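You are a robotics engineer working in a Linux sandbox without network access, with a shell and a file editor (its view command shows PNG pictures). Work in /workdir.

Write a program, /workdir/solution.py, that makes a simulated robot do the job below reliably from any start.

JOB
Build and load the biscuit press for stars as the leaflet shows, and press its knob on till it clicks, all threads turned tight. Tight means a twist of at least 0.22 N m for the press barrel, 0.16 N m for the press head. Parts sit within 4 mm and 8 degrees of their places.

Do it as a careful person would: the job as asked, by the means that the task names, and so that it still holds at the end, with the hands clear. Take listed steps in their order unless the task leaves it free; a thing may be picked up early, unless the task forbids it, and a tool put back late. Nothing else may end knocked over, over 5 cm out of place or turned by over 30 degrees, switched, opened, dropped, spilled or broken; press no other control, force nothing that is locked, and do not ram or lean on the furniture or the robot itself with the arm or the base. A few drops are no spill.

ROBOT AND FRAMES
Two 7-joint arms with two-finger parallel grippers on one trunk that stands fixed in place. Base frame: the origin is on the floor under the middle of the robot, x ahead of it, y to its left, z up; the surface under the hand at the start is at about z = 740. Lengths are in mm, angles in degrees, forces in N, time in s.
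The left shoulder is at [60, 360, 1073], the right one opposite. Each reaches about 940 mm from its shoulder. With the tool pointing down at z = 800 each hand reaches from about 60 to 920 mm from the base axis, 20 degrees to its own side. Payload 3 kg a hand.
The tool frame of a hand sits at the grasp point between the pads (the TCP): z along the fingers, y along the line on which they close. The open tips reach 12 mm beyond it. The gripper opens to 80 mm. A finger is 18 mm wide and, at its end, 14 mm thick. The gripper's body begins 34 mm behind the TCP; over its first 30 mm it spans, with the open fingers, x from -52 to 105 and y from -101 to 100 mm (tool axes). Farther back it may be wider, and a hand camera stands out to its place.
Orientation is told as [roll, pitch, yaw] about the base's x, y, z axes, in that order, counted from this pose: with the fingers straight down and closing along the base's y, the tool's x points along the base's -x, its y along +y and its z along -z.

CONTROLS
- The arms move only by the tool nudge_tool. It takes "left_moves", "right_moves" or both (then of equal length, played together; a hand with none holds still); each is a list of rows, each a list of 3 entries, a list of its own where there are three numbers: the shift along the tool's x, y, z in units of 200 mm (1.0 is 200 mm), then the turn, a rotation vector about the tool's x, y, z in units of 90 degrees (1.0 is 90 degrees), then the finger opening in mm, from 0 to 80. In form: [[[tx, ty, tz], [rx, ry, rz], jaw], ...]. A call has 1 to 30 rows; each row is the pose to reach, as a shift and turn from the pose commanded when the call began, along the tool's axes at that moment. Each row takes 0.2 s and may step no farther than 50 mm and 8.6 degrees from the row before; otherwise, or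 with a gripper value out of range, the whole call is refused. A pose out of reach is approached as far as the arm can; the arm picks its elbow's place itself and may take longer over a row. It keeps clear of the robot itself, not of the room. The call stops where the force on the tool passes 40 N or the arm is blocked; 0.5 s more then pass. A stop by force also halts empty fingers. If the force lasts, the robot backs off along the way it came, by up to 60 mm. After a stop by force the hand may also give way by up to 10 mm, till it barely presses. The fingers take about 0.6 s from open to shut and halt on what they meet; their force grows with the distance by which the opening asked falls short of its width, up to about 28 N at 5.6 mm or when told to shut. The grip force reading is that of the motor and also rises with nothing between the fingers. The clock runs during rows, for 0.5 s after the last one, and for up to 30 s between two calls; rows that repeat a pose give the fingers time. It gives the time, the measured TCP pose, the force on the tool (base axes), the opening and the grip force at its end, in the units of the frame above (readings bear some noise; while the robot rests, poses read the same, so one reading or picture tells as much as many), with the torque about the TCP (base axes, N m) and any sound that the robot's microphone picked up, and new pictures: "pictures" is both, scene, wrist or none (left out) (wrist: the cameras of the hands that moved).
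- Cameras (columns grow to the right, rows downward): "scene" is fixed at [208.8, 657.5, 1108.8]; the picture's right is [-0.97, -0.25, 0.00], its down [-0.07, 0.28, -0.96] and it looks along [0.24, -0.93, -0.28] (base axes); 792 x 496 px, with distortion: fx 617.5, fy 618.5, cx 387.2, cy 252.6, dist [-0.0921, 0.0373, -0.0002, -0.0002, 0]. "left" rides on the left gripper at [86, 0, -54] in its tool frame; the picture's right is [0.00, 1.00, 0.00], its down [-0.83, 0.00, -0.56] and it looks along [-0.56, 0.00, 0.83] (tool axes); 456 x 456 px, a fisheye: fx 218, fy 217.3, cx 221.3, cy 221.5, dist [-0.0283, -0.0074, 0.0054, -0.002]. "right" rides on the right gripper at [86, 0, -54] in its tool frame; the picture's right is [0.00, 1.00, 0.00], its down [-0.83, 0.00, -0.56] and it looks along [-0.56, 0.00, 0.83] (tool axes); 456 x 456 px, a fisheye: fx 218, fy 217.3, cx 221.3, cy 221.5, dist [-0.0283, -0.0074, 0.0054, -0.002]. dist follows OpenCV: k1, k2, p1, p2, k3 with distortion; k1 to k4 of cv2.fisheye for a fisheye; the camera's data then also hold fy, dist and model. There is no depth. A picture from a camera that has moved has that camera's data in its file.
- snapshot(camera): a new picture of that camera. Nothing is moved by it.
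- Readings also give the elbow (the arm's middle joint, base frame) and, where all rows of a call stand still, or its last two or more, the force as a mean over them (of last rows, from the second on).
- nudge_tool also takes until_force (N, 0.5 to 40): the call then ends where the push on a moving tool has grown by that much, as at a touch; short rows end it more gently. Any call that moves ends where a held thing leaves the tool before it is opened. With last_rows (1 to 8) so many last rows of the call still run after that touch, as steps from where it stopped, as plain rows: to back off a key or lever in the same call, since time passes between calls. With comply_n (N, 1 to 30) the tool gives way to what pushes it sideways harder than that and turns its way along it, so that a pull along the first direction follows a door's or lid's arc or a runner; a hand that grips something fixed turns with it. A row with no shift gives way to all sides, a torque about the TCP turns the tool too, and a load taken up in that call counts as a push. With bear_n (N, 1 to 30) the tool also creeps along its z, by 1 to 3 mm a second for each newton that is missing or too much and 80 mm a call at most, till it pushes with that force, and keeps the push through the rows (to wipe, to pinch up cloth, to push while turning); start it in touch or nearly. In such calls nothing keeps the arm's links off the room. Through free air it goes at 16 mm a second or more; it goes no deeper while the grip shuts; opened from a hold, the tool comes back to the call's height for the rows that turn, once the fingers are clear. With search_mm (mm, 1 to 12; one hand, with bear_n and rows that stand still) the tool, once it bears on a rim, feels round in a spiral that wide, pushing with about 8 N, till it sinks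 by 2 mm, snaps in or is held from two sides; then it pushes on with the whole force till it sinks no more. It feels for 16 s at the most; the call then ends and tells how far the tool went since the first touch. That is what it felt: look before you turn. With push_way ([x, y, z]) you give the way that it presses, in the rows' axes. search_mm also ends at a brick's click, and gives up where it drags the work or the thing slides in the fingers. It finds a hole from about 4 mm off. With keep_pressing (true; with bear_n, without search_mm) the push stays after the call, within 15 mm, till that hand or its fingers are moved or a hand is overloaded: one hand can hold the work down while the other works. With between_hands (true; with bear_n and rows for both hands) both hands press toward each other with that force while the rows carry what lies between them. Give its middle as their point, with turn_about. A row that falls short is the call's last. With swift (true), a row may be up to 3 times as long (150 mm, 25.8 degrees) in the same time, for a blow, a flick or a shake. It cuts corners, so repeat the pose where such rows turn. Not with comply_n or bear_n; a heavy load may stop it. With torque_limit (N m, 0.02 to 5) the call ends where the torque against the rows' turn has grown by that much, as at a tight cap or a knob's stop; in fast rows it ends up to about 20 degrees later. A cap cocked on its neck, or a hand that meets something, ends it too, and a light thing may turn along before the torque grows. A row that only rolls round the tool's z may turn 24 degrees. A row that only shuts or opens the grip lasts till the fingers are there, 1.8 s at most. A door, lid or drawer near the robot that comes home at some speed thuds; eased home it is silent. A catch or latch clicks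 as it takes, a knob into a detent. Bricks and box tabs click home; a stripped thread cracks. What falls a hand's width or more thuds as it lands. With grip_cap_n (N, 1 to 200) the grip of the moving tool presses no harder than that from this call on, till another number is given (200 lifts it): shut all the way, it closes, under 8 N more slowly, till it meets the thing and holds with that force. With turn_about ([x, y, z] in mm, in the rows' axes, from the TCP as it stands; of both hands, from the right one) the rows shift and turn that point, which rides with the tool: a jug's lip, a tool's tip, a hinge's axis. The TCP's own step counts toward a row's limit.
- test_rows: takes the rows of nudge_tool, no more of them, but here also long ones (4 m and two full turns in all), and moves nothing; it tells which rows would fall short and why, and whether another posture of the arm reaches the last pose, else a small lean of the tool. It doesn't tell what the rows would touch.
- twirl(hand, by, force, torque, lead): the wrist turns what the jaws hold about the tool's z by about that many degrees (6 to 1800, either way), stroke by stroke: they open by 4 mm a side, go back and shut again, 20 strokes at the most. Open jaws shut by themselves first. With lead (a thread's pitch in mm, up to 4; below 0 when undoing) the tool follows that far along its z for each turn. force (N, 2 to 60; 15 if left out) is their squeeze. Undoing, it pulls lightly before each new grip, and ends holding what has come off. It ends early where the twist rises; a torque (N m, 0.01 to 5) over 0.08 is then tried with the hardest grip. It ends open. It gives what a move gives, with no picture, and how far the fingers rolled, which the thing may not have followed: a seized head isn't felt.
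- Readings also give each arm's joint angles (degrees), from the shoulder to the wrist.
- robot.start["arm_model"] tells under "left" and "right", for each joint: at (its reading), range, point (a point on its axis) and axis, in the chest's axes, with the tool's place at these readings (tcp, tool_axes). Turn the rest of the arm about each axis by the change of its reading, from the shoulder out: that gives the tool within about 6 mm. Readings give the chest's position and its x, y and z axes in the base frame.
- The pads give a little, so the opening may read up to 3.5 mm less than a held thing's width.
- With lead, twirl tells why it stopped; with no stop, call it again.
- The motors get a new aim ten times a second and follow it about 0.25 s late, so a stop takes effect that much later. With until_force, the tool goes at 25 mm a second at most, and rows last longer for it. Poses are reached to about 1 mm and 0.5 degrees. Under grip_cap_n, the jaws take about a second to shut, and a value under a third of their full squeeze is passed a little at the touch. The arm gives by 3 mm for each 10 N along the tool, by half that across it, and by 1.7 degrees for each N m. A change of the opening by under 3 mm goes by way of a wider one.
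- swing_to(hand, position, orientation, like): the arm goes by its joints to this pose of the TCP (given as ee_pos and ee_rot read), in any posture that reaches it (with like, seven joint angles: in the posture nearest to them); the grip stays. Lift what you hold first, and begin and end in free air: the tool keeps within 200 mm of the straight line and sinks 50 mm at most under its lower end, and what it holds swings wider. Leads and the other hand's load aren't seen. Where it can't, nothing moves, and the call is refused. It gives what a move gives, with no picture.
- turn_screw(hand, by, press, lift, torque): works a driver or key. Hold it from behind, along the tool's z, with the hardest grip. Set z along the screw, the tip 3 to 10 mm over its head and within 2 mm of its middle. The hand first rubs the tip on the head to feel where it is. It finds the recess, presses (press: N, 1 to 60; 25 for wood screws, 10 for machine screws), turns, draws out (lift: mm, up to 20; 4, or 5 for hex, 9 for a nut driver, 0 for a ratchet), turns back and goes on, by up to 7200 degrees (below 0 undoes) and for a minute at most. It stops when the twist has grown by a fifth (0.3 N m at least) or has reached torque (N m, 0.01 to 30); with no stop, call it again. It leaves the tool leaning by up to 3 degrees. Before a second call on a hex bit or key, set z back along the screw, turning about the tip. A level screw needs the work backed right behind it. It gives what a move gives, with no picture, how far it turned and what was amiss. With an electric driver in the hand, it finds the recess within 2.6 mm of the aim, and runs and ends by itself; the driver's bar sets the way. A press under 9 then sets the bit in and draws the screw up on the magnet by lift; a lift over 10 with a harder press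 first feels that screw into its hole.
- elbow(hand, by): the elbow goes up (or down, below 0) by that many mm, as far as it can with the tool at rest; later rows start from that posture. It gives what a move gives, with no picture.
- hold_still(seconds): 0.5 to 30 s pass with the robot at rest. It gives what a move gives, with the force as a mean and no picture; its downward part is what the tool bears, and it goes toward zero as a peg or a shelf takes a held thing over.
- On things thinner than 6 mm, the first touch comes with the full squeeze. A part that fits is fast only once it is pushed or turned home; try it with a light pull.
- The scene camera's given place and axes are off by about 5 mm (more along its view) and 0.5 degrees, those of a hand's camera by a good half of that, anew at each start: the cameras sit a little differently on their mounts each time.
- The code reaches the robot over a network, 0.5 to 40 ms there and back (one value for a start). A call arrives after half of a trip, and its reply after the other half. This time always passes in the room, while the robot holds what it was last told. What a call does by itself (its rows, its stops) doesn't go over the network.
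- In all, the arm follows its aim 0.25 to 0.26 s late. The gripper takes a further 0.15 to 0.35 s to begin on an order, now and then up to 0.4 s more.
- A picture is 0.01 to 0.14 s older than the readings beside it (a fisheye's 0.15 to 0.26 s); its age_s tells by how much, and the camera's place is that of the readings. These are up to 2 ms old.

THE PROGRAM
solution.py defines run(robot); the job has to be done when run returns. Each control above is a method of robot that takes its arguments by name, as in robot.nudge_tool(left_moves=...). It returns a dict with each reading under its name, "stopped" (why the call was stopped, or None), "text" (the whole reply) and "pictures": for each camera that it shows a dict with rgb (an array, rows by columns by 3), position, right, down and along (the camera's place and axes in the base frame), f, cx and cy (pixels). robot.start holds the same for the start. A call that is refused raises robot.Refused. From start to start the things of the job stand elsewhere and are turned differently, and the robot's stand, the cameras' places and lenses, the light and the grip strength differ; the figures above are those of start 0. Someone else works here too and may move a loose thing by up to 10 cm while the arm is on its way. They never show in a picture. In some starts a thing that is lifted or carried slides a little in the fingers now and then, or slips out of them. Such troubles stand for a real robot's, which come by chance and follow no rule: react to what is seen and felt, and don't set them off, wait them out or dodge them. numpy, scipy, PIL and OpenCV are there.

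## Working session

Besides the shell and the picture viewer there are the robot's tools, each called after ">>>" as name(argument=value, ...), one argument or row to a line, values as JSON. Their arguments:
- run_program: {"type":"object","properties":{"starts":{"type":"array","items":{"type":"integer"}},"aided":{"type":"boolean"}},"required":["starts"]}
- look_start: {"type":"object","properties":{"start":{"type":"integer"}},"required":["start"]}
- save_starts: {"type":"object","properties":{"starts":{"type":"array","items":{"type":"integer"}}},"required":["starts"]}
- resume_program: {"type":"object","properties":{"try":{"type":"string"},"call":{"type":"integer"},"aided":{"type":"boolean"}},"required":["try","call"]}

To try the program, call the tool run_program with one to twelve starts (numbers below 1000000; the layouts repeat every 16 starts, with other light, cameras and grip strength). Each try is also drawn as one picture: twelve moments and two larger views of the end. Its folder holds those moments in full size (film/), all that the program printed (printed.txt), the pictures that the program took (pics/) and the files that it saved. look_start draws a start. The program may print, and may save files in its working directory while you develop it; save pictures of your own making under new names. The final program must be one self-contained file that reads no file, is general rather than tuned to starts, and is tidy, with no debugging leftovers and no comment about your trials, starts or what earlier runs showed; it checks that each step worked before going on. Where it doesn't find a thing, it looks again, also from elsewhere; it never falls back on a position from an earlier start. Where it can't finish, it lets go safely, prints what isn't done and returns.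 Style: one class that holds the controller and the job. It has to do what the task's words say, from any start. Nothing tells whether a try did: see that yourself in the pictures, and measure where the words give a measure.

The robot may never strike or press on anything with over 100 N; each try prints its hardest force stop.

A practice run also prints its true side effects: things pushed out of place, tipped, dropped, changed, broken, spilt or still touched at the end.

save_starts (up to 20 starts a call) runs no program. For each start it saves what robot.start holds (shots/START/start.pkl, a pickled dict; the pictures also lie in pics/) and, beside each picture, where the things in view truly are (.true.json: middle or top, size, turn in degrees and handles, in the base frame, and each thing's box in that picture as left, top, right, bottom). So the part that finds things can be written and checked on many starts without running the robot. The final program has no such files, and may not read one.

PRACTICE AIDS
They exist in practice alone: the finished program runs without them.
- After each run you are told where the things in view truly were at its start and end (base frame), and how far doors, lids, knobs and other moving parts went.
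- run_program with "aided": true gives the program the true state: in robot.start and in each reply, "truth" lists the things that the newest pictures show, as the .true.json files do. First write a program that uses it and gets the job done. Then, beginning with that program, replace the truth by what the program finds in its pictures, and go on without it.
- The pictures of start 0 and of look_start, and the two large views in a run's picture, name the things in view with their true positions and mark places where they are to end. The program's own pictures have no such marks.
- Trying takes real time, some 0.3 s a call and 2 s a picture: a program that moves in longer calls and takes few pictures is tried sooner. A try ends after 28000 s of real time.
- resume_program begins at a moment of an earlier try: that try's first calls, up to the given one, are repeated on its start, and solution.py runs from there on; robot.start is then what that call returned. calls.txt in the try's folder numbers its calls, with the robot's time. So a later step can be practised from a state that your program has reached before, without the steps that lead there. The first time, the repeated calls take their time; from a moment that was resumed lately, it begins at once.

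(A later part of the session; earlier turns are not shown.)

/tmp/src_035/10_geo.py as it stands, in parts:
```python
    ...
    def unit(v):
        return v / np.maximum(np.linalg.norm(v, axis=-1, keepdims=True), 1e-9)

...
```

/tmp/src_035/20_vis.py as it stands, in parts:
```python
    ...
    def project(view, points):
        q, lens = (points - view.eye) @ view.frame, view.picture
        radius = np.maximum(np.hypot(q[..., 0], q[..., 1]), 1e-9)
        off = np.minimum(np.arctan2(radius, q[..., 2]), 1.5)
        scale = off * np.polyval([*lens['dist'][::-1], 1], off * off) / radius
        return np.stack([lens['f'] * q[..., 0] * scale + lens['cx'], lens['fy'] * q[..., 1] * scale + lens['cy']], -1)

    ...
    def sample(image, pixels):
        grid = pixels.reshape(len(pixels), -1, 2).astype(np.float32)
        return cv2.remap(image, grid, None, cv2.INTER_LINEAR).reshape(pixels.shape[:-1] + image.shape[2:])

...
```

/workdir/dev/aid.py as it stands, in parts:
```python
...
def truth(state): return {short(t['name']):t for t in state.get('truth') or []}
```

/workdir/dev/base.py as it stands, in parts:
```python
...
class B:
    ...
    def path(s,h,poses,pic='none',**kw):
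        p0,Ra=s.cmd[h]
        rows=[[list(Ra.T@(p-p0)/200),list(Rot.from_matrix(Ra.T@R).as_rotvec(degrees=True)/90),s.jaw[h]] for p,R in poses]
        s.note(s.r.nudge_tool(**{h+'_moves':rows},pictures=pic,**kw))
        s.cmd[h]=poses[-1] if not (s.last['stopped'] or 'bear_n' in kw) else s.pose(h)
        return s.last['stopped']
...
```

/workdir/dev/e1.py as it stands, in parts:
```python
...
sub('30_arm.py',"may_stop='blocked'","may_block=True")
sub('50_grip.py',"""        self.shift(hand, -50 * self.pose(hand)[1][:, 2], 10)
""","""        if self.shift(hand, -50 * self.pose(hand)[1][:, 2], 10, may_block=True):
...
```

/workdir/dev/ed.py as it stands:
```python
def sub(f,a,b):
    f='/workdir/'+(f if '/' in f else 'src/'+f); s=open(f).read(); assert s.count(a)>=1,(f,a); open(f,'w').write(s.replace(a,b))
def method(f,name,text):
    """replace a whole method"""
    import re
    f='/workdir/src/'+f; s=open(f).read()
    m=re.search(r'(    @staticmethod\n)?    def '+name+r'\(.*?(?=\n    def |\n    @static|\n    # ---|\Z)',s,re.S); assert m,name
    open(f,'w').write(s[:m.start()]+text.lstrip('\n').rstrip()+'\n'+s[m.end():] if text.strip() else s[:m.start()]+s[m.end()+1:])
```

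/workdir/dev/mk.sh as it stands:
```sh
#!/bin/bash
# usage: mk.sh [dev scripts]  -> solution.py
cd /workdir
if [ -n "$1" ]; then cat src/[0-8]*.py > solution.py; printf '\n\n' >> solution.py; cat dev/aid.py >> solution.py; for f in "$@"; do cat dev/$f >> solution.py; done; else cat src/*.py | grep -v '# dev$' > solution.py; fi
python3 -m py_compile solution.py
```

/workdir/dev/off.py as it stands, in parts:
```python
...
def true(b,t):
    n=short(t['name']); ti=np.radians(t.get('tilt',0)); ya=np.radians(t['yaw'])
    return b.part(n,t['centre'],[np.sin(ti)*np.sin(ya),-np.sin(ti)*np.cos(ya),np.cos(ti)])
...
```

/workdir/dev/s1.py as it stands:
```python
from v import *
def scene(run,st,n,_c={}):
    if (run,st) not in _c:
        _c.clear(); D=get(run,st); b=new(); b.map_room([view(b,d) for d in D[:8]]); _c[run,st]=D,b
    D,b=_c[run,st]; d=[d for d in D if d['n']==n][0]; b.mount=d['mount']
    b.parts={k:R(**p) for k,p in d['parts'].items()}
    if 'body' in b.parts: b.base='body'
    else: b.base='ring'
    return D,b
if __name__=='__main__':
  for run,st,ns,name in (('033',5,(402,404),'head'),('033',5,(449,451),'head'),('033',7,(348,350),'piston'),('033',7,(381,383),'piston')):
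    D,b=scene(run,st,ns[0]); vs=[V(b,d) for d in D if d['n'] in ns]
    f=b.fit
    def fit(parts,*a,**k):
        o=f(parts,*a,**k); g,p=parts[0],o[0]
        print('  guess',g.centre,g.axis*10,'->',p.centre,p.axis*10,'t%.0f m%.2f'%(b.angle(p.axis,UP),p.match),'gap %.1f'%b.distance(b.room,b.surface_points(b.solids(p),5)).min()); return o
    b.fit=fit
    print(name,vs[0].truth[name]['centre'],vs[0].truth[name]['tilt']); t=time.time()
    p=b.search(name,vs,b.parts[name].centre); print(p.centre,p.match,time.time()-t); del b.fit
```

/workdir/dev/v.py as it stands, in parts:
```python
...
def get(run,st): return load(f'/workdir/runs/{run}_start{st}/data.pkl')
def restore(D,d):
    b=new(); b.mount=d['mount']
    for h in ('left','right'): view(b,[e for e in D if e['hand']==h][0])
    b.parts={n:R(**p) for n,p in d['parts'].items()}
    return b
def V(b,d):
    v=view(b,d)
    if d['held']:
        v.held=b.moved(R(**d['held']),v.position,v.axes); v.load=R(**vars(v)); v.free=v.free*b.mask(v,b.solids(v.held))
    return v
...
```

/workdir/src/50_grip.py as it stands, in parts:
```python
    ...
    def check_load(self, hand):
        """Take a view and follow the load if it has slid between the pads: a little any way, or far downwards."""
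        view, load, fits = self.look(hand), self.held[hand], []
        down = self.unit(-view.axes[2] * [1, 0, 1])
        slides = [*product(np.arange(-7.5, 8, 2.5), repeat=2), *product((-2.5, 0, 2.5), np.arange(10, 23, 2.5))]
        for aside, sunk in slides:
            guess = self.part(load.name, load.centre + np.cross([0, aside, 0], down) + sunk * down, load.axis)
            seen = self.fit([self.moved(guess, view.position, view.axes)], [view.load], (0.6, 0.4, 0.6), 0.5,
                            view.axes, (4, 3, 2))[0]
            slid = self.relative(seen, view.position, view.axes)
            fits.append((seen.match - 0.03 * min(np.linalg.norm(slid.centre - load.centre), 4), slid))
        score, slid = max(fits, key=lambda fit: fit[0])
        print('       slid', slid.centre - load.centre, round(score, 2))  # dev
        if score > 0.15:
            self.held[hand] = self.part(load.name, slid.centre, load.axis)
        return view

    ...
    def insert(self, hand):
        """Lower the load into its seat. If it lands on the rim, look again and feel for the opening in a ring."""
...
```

```bash
cd /workdir; sed -n 32,90p runs/035_start143/log.txt | cut -c1-150; echo ======; grep -n -A42 'add BARREL' runs/033_start4/log.txt | cut -c1-150; tail -5 runs/033_start4/log.txt | cut -c1-150
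```

```text
 145   270 add BARREL
 150   278   locate barrel [ 589.  -478.5  794. ] m0.69 [ 0.  -1.5 -1. ] t0/0
 150   278   plan_pick right c6 az170 slant0 w72
 159   294   grasp right c6 az170 slant0 w72 w49.4
   DROP barrel [ 551.7 -328.3  874.9]
Trying again: the barrel was let fall
 164   303 add BARREL
 168   307 survey 
 193   351   locate barrel [ 652.9 -587.6  765. ] m0.58 [-0.1 -1.6  0. ] t91/90
 193   351   plan_pick none
 193   351 rearrange 
 193   351   plan_pick right c242 az280 slant90 w72
 203   389   grasp right c242 az280 slant90 w72 w48.5
 204   390 set_down 
       slid [-2.2 -0.1 -0.7] 0.34
 207   396   check_load load [-0.3  0.3  0. ] t90/89
 216   411   locate barrel [521.1 -21.2 764.8] m0.57 [ 0.1 -1.2 -0.2] t90/90
 216   411   plan_pick right c35 az270 slant60 w72
 227   434   grasp right c35 az270 slant60 w72 w49.2
       slid [-1.  -0.4  1.9] 0.66
 231   443   check_load load [-0.7 -0.6 -0.3] t0/179
       sight ring [-2.4  0.6  0. ] 0.39
 231   443   hover right c0 az220 slant60 w62 press [-2.9 -1.   0. ] t0/0
 233   450   lower foot 28.0 aim err [1.3 1.5] F[ 0.8 -0.4 -0.1] M[-1.  1.  3.]
 239   455   lower foot 19.8 aim err [ 0.9 -0.1] F[-0.6  0.9  0.2] M[ 6.  6. -3.]
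       sight ring [ 1.3 -1.9  0. ] 0.38
       on top [-1.2 -0.5] 4.5 2 0.51
 246   465   inspect barrel True press [-0.7 -1.9  0. ] t0/0 truth ([424.0, -96.0, 815.0], 180)
RESULT barrel ok
 246   465 screw_barrel 
 258   480   grasp  w49.6
 261   486   stroke 326->196 went 130 z857.7 F[1.4 0.1 9.8] Mz 0.01 0.03
 273   504   stroke 326->196 went 130 z856.6 F[ 2.  -3.  10.2] Mz 0.00 -0.05
 284   521   stroke 326->196 went 130 z855.7 F[ 1.7  1.4 10.2] Mz 0.02 0.00
 293   536   stroke 326->196 went 130 z855.2 F[ 2.1 -0.4 11.2] Mz 0.06 -0.01
 305   554   stroke 326->196 went 130 z853.2 F[3.2 0.8 7.7] Mz 0.02 -0.02
 314   570   stroke 326->196 went 130 z852.7 F[ 0.8 -0.2 14.8] Mz 0.00 -0.01
 315   571   workplace [423.3 -97.9 802. ]
   DROP body [423.6 -98.1 859.9]
Trying again: the body was let fall
 320   581 screw_barrel 
 328   593   locate body [422.7 -99.5 800.5] m0.57 [-0.2 -1.5 -1.5] t0/0
       sight body [-0.5 -0.  -0. ] 0.4
       on top [-0.6 -0.2] -1.4 2 0.54
 343   615   grasp  w49.6
 343   615   workplace [ 423.3 -100.7  802. ]
       slid [-1.3  0.8 -1.6] 0.45
 346   620   check_load load [ 0.4 -2.   0.4] t0/1
 362   641   grasp left c6 az-85 slant75 w80 w56.6
 363   642   stroke 326->324 went 1 z920.4 F[ 0.4 -1.5 -0.2] Mz 0.26 -0.25
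 364   643   stroke 325->323 went 1 z920.6 F[-0.1 -0.7 -0.4] Mz 0.35 -0.33
 365   644   stroke 323->322 went 2 z920.5 F[-0.7 -0.5  0.1] Mz 0.41 -0.41
 365   644   tighten turned 4
 369   654 set_down 
       slid [-0.   0.2  0.3] 0.55
 371   655   check_load load [ 0.  -2.1  0.9] t0/1
       sight body [-0.8  0.1 -0. ] 0.4
       on top [-0.3 -0.3] -1.4 2 0.54
RESULT body ok
======
16:  93   179 add BARREL
17-  97   186   locate barrel [435.  -87.1 764. ] m0.55 [-1.  -0.1 -1. ] t90/90
18-  97   186   plan_pick right c40 az100 slant-45 w72
19- 109   210   grasp right c40 az100 slant-45 w72 w48.9
20-       slid [ 0.6  1.  -0.2] 0.3
21- 114   222   check_load load [-0.5  0.1 -0.4] t0/179
22-       sight ring [-0.3  0.7  0. ] 0.61
23- 114   222   hover right c1 az250 slant-45 w62 press [-1.7 -0.1  0. ] t0/0
24- 116   227   lower foot 29.1 aim err [-0.7  0.9] F[ 1.   1.  -0.2] M[ 1.  1. -2.]
25- 122   233   lower foot 20.3 aim err [-0.3  0.1] F[0.3 0.5 0.3] M[-1. -2. -2.]
26-       sight ring [-1.9 -1.   0. ] 0.33
27-       on top [-0.9 -0.3] 4.9 3 0.26
28- 130   244   inspect barrel True press [-1.6 -1.1  0. ] t0/0 truth ([700.0, 30.0, 815.0], 180)
29- 130   244 screw_barrel 
30- 138   258   grasp  w49.0
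31- 142   264   stroke 321->191 went 130 z858.0 F[-1.2 -0.8  9.8] Mz -0.04 -0.02
32- 152   281   stroke 321->191 went 130 z856.6 F[ 2.8 -0.3  8.7] Mz -0.01 -0.02
33- 161   297   stroke 321->191 went 130 z855.0 F[ 0.7 -0.8  7. ] Mz 0.01 0.02
34- 174   316   stroke 321->191 went 130 z854.5 F[1.6 1.3 9. ] Mz 0.01 0.02
35- 184   333   stroke 321->191 went 130 z853.1 F[ 1.5  0.4 10.3] Mz 0.02 0.01
36- 194   349   stroke 321->191 went 130 z852.5 F[ 1.7 -0.7  6.9] Mz 0.01 0.03
37- 195   350   workplace [698.4  28.9 802. ]
38-       slid [ 0.  -0.2 -0.9] 0.57
39- 199   359   check_load load [0.3 0.3 0.5] t0/0
40- 212   379   grasp left c6 az-75 slant75 w80 w57.6
41- 213   380   stroke 337->335 went 1 z921.5 F[ 0.3 -3.1 -3.3] Mz 0.17 -0.18
42- 214   381   stroke 335->334 went 1 z921.3 F[ 1.1 -2.7 -2.7] Mz 0.23 -0.23
43- 215   382   stroke 334->333 went 1 z921.6 F[ 2.1 -2.3 -3.2] Mz 0.32 -0.31
44- 216   383   stroke 333->331 went 2 z921.3 F[ 1.6 -2.8 -4.1] Mz 0.34 -0.38
45- 217   384   stroke 331->330 went 1 z921.2 F[ 1.2 -3.6 -3.2] Mz 0.44 -0.42
46- 217   384   tighten turned 7
47- 222   394 set_down 
48-       slid [ 0.3  0.2 -0.1] 0.5
49- 224   396   check_load load [-0.   0.8  1.2] t0/0
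50-       sight body [-1.8 -2.2 -0. ] 0.35
51-       on top [-0.8  0. ] -0.5 2 0.31
52- 233   413 add GREEN DOUGH
53- 240   427   locate green dough [466.   71.1 759.5] m0.83 [-0.  -0.9 -0.5] t1/0
54- 240   427   plan_pick right c19 az260 slant0 w63
55- 253   466   grasp right c19 az260 slant0 w63 w40.2
56-       slid [-0.2 -0.2 -0.2] 0.7
57- 257   472   check_load load [-0.3  0.   0.2] t0/0
58-       sight body [ 0.1  0.3 -0. ] 0.43
 595  1058   stroke 126->61 went 65 z867.1 F[3.8 2.4 7.1] Mz 0.06 -0.10
Trying again: the head does not get tight
Giving up: dev: one try only
Not done: screw the head tight, put the knob on
DONE
```

```bash
cd /workdir/dev; cat > t1.py <<'E'
from s1 import *
ims=[]
for run,st,ns in (('035',143,(216,)),('035',133,(173,)),('035',131,(242,)),('033',4,(97,)),('033',2,(0,)),('033',9,(0,))):
    D=get(run,st)
    L=[d for d in D if d['truth'] and any('barrel' in t['name'] and 80<t['tilt']<100 for t in d['truth']) and ('locate' in d['tag'] or 'grasp' in d['tag']) and (d['n']>=ns[0]-2)]
    best=[]
    for d in L[:4]:
        b=restore(D,d); v=V(b,d); t=true(b,v.truth['barrel']); best.append((np.linalg.norm(t.centre-v.eye),b,v,t))
    for _,b,v,t in sorted(best,key=lambda e:e[0])[:2]:
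        # unroll: plane through the axis facing the camera
        side=b.unit(np.cross(t.axis,v.eye-t.centre)); u=np.arange(-70,70,0.25); w=np.arange(-35,35,0.25); near=np.cross(side,t.axis)
        P=t.centre+u[None,:,None]*t.axis+w[:,None,None]*side+np.sqrt(np.maximum(625-w*w,0))[:,None,None]*near
        im=b.sample(v.picture['rgb'],b.project(v,P)); im=np.clip((im.astype(float)-np.percentile(im,2))*255/(np.percentile(im,99)-np.percentile(im,2)),0,255).astype(np.uint8)
        for x in (-55,55): im[:10,int((x+70)*4)]=255,0,0
        ims.append(im)
from PIL import Image
Image.fromarray(np.vstack([np.hstack(ims[i:i+3]) for i in range(0,len(ims)-2,3)])).save('/tmp/o.png')
E
python3 t1.py; grep -A40 'add HEAD' ../runs/033_start4/log.txt | cut -c1-130 | head -40
```

```text
 345   642 add HEAD
 350   651   locate head [ 540.1 -387.3  762.8] m0.70 [-1.9 -1.3 -0.2] t1/0
 350   651   plan_pick right c70 az180 slant45 w80
 359   675   grasp right c70 az180 slant45 w80 w57.0
       slid [ 0.1 -0.1  0.1] 0.13
 363   683   check_load load [-1.1  1.7 -0.4] t1/0
       sight body [-0.7  0.4  0. ] 0.54
 363   683   hover right c28 az120 slant45 w70 press [-2.9 -1.   0. ] t0/0
 365   689   lower foot 196.3 aim err [ 0.3 -0.2] F[-0.3  0.4 -0.3] M[1. 1. 3.]
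 373   705   lower foot 121.9 aim err [0.4 0.5] F[0.5 0.1 1.6] M[ 7. -6. -5.]
       slid [ 0.1 -0.2  0.1] 0.12
 377   710   check_load load [-1.4  1.2 -0.1] t0/1
       sight body [ 0.2 -0.3  0. ] 0.55
 377   710   hover right c28 az120 slant45 w70 press [-2.8 -1.3  0. ] t0/0
 379   717   lower foot 195.6 aim err [-0.1  0.4] F[-0.5  0.7  0.1] M[-2.  0. -1.]
 387   732   lower foot 123.9 aim err [-0.8 -0. ] F[ 0.3 -1.2  0.7] M[ 0.  0. -2.]
 394   738   lower foot 121.5 aim err [0.1 0.7] F[-0.2  0.6 -0.3] M[ 0. -1.  0.]
 401   744   lower foot 121.6 aim err [0.3 0.2] F[1.2 1.2 0.9] M[ 1. -2. -3.]
 408   750   lower foot 122.0 aim err [0.2 0.4] F[ 0.5  0.6 -0.3] M[1. 1. 1.]
 415   756   lower foot 122.9 aim err [0.3 0.2] F[ 0.1  0.5 -0.4] M[5. 1. 2.]
 422   762   lower foot 123.1 aim err [0.4 0.4] F[ 0.2  0.  -0.3] M[-1.  0.  1.]
 427   766   lower foot 122.6 aim err [0.2 0.8] F[0.3 0.3 0.2] M[ 0. -4.  0.]
       slid [ 0.1 -0.1  0.2] 0.11
 431   772   check_load load [-1.1  1.8 -0.6] t0/1
       sight body [-0.5 -0.3  0. ] 0.51
 431   772   hover right c28 az120 slant45 w70 press [-3.3 -1.6  0. ] t0/0
 433   778   lower foot 195.6 aim err [-0.1  0. ] F[-0.2  0.6 -0.7] M[-2. -1. -1.]
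 441   794   lower foot 121.9 aim err [0.2 0.7] F[-0.2  0.2  0.7] M[ 2. -2.  2.]
 448   800   lower foot 120.2 aim err [0.3 0.5] F[0.3 0.4 0.5] M[ 1. -2.  1.]
       sight head [ 0.2 -1.2 -0. ] 0.28
       on top [1.4 0.9] -0.7 2 0.6
 456   813   inspect head True press [-3.1 -2.9  0. ] t0/0 truth ([697.0, 27.0, 865.0], 0)
 456   813 screw_head 
 470   837   grasp left c25 az-75 slant88 w80 w48.7
 481   852   grasp  w56.9
 483   857   stroke 126->61 went 65 z874.4 F[4.7 1.3 3.5] Mz 0.07 -0.13
 493   872   stroke 126->61 went 64 z874.4 F[4.5 2.8 3.4] Mz 0.07 -0.11
 500   886   stroke 126->61 went 65 z873.7 F[5.  2.9 4. ] Mz -0.02 -0.04
 509   900   stroke 127->61 went 65 z873.3 F[2.8 0.5 5.9] Mz 0.02 -0.10
 515   913   stroke 126->61 went 65 z872.8 F[2.3 1.1 5.9] Mz 0.07 -0.10Traceback (most recent call last):
  File "/workdir/dev/t1.py", line 4, in <module>
    D=get(run,st)
  File "/workdir/dev/v.py", line 4, in get
    def get(run,st): return load(f'/workdir/runs/{run}_start{st}/data.pkl')
                            ~~~~^^^^^^^^^^^^^^^^^^^^^^^^^^^^^^^^^^^^^^^^^^^
  File "/workdir/dev/data.py", line 5, in load
    def load(f): return pickle.load(open(f,'rb'))
                                    ~~~~^^^^^^^^
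FileNotFoundError: [Errno 2] No such file or directory: '/workdir/runs/033_start2/data.pkl'
```

View /tmp/o.png

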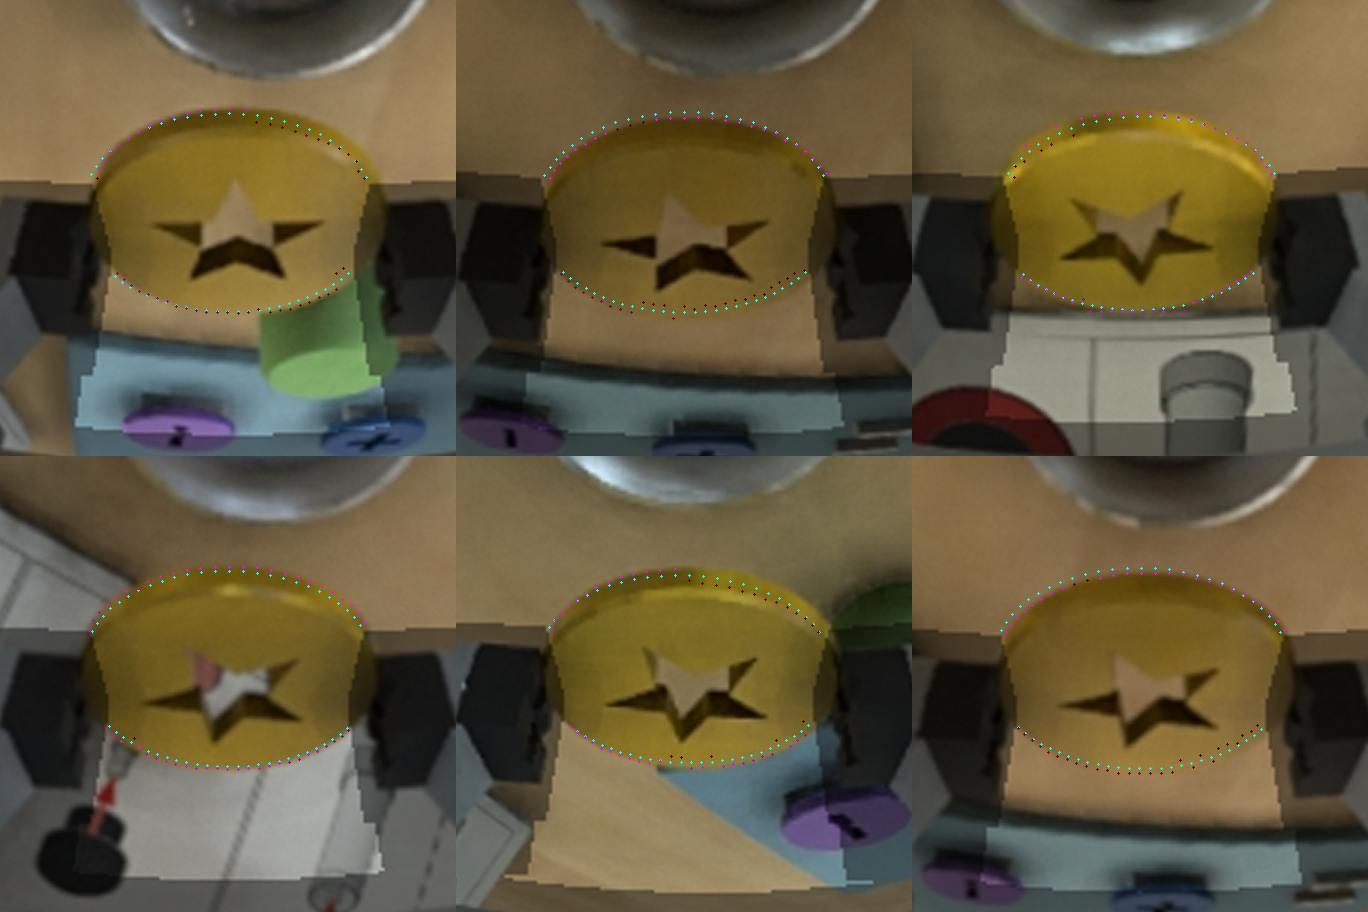

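```bash
cd /workdir/dev; sed -i "s/,('033',2,(0,)),('033',9,(0,)))/,('035',134,(200,)),('033',9,(0,)))/" t1.py; python3 t1.py
```

```text
(no output)
```

View /tmp/o.png

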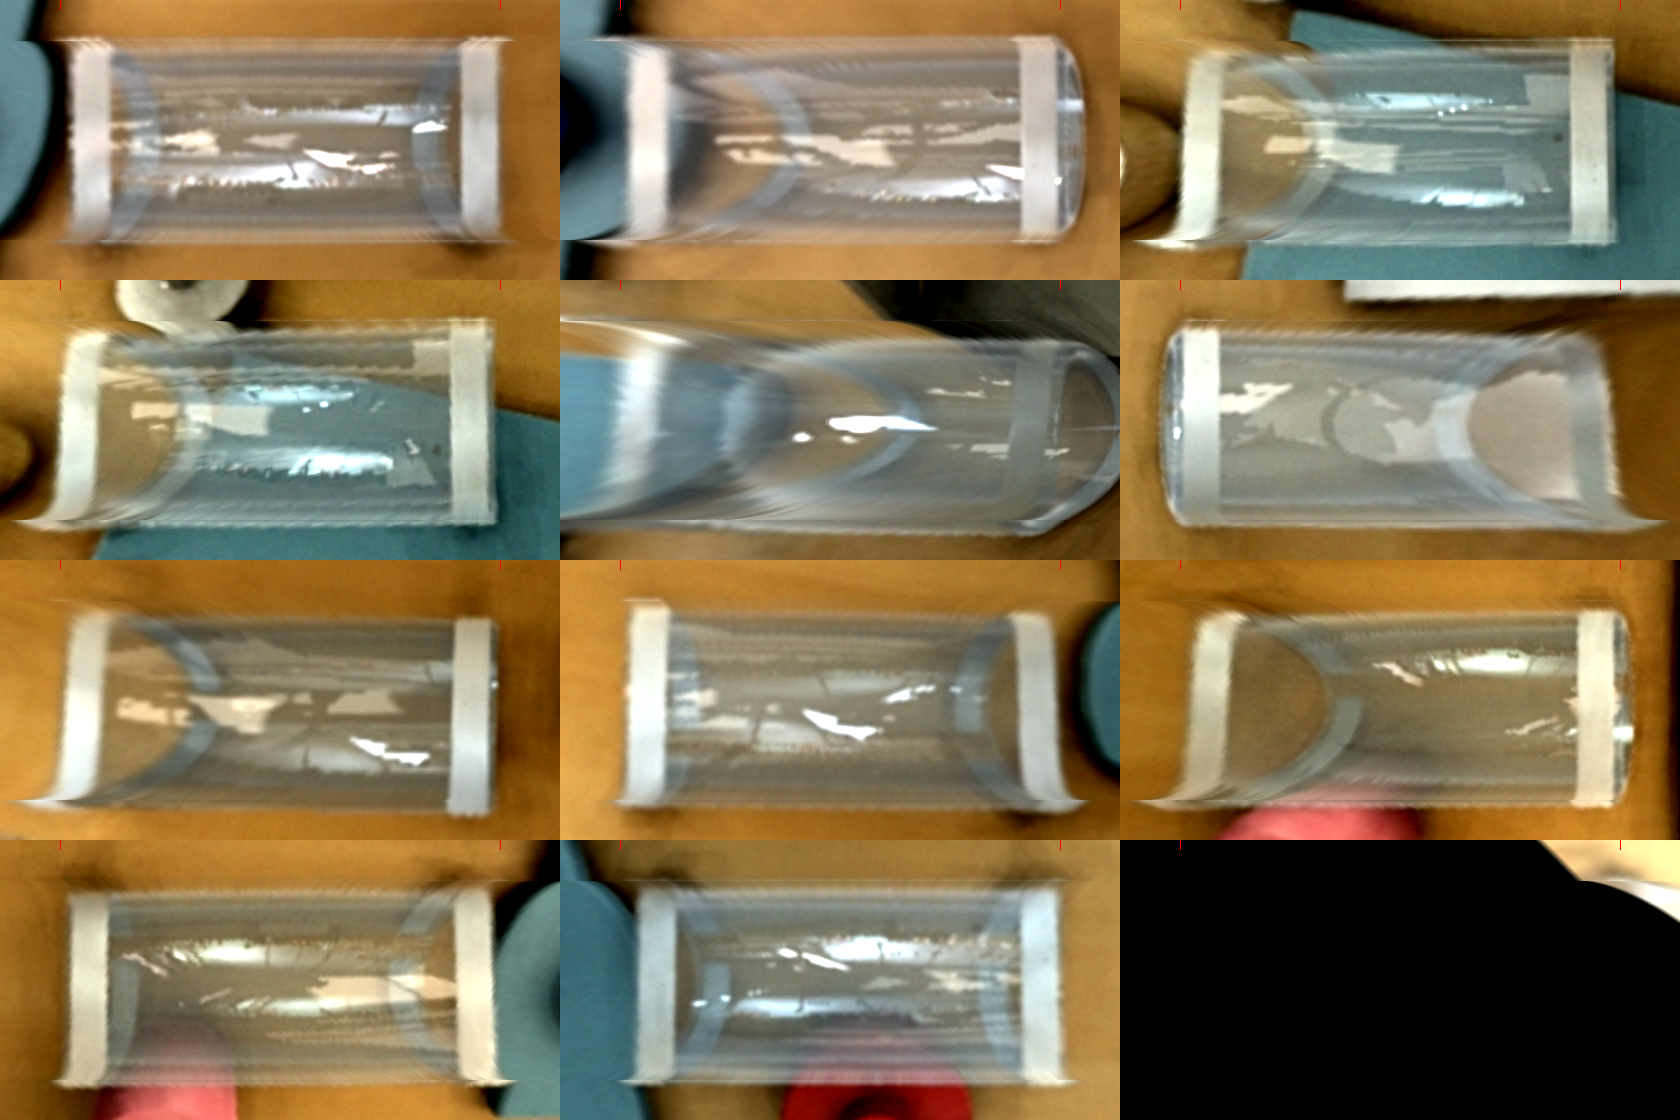

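```bash
cd /workdir; python3 - <<'E'
import sys; sys.path.insert(0,'/workdir/dev')
from ed import *
sub('50_grip.py',"if score > 0.15:","if score > 0.19:")
E
dev/mk.sh d1.py d3.py
```

```text
(no output)
```

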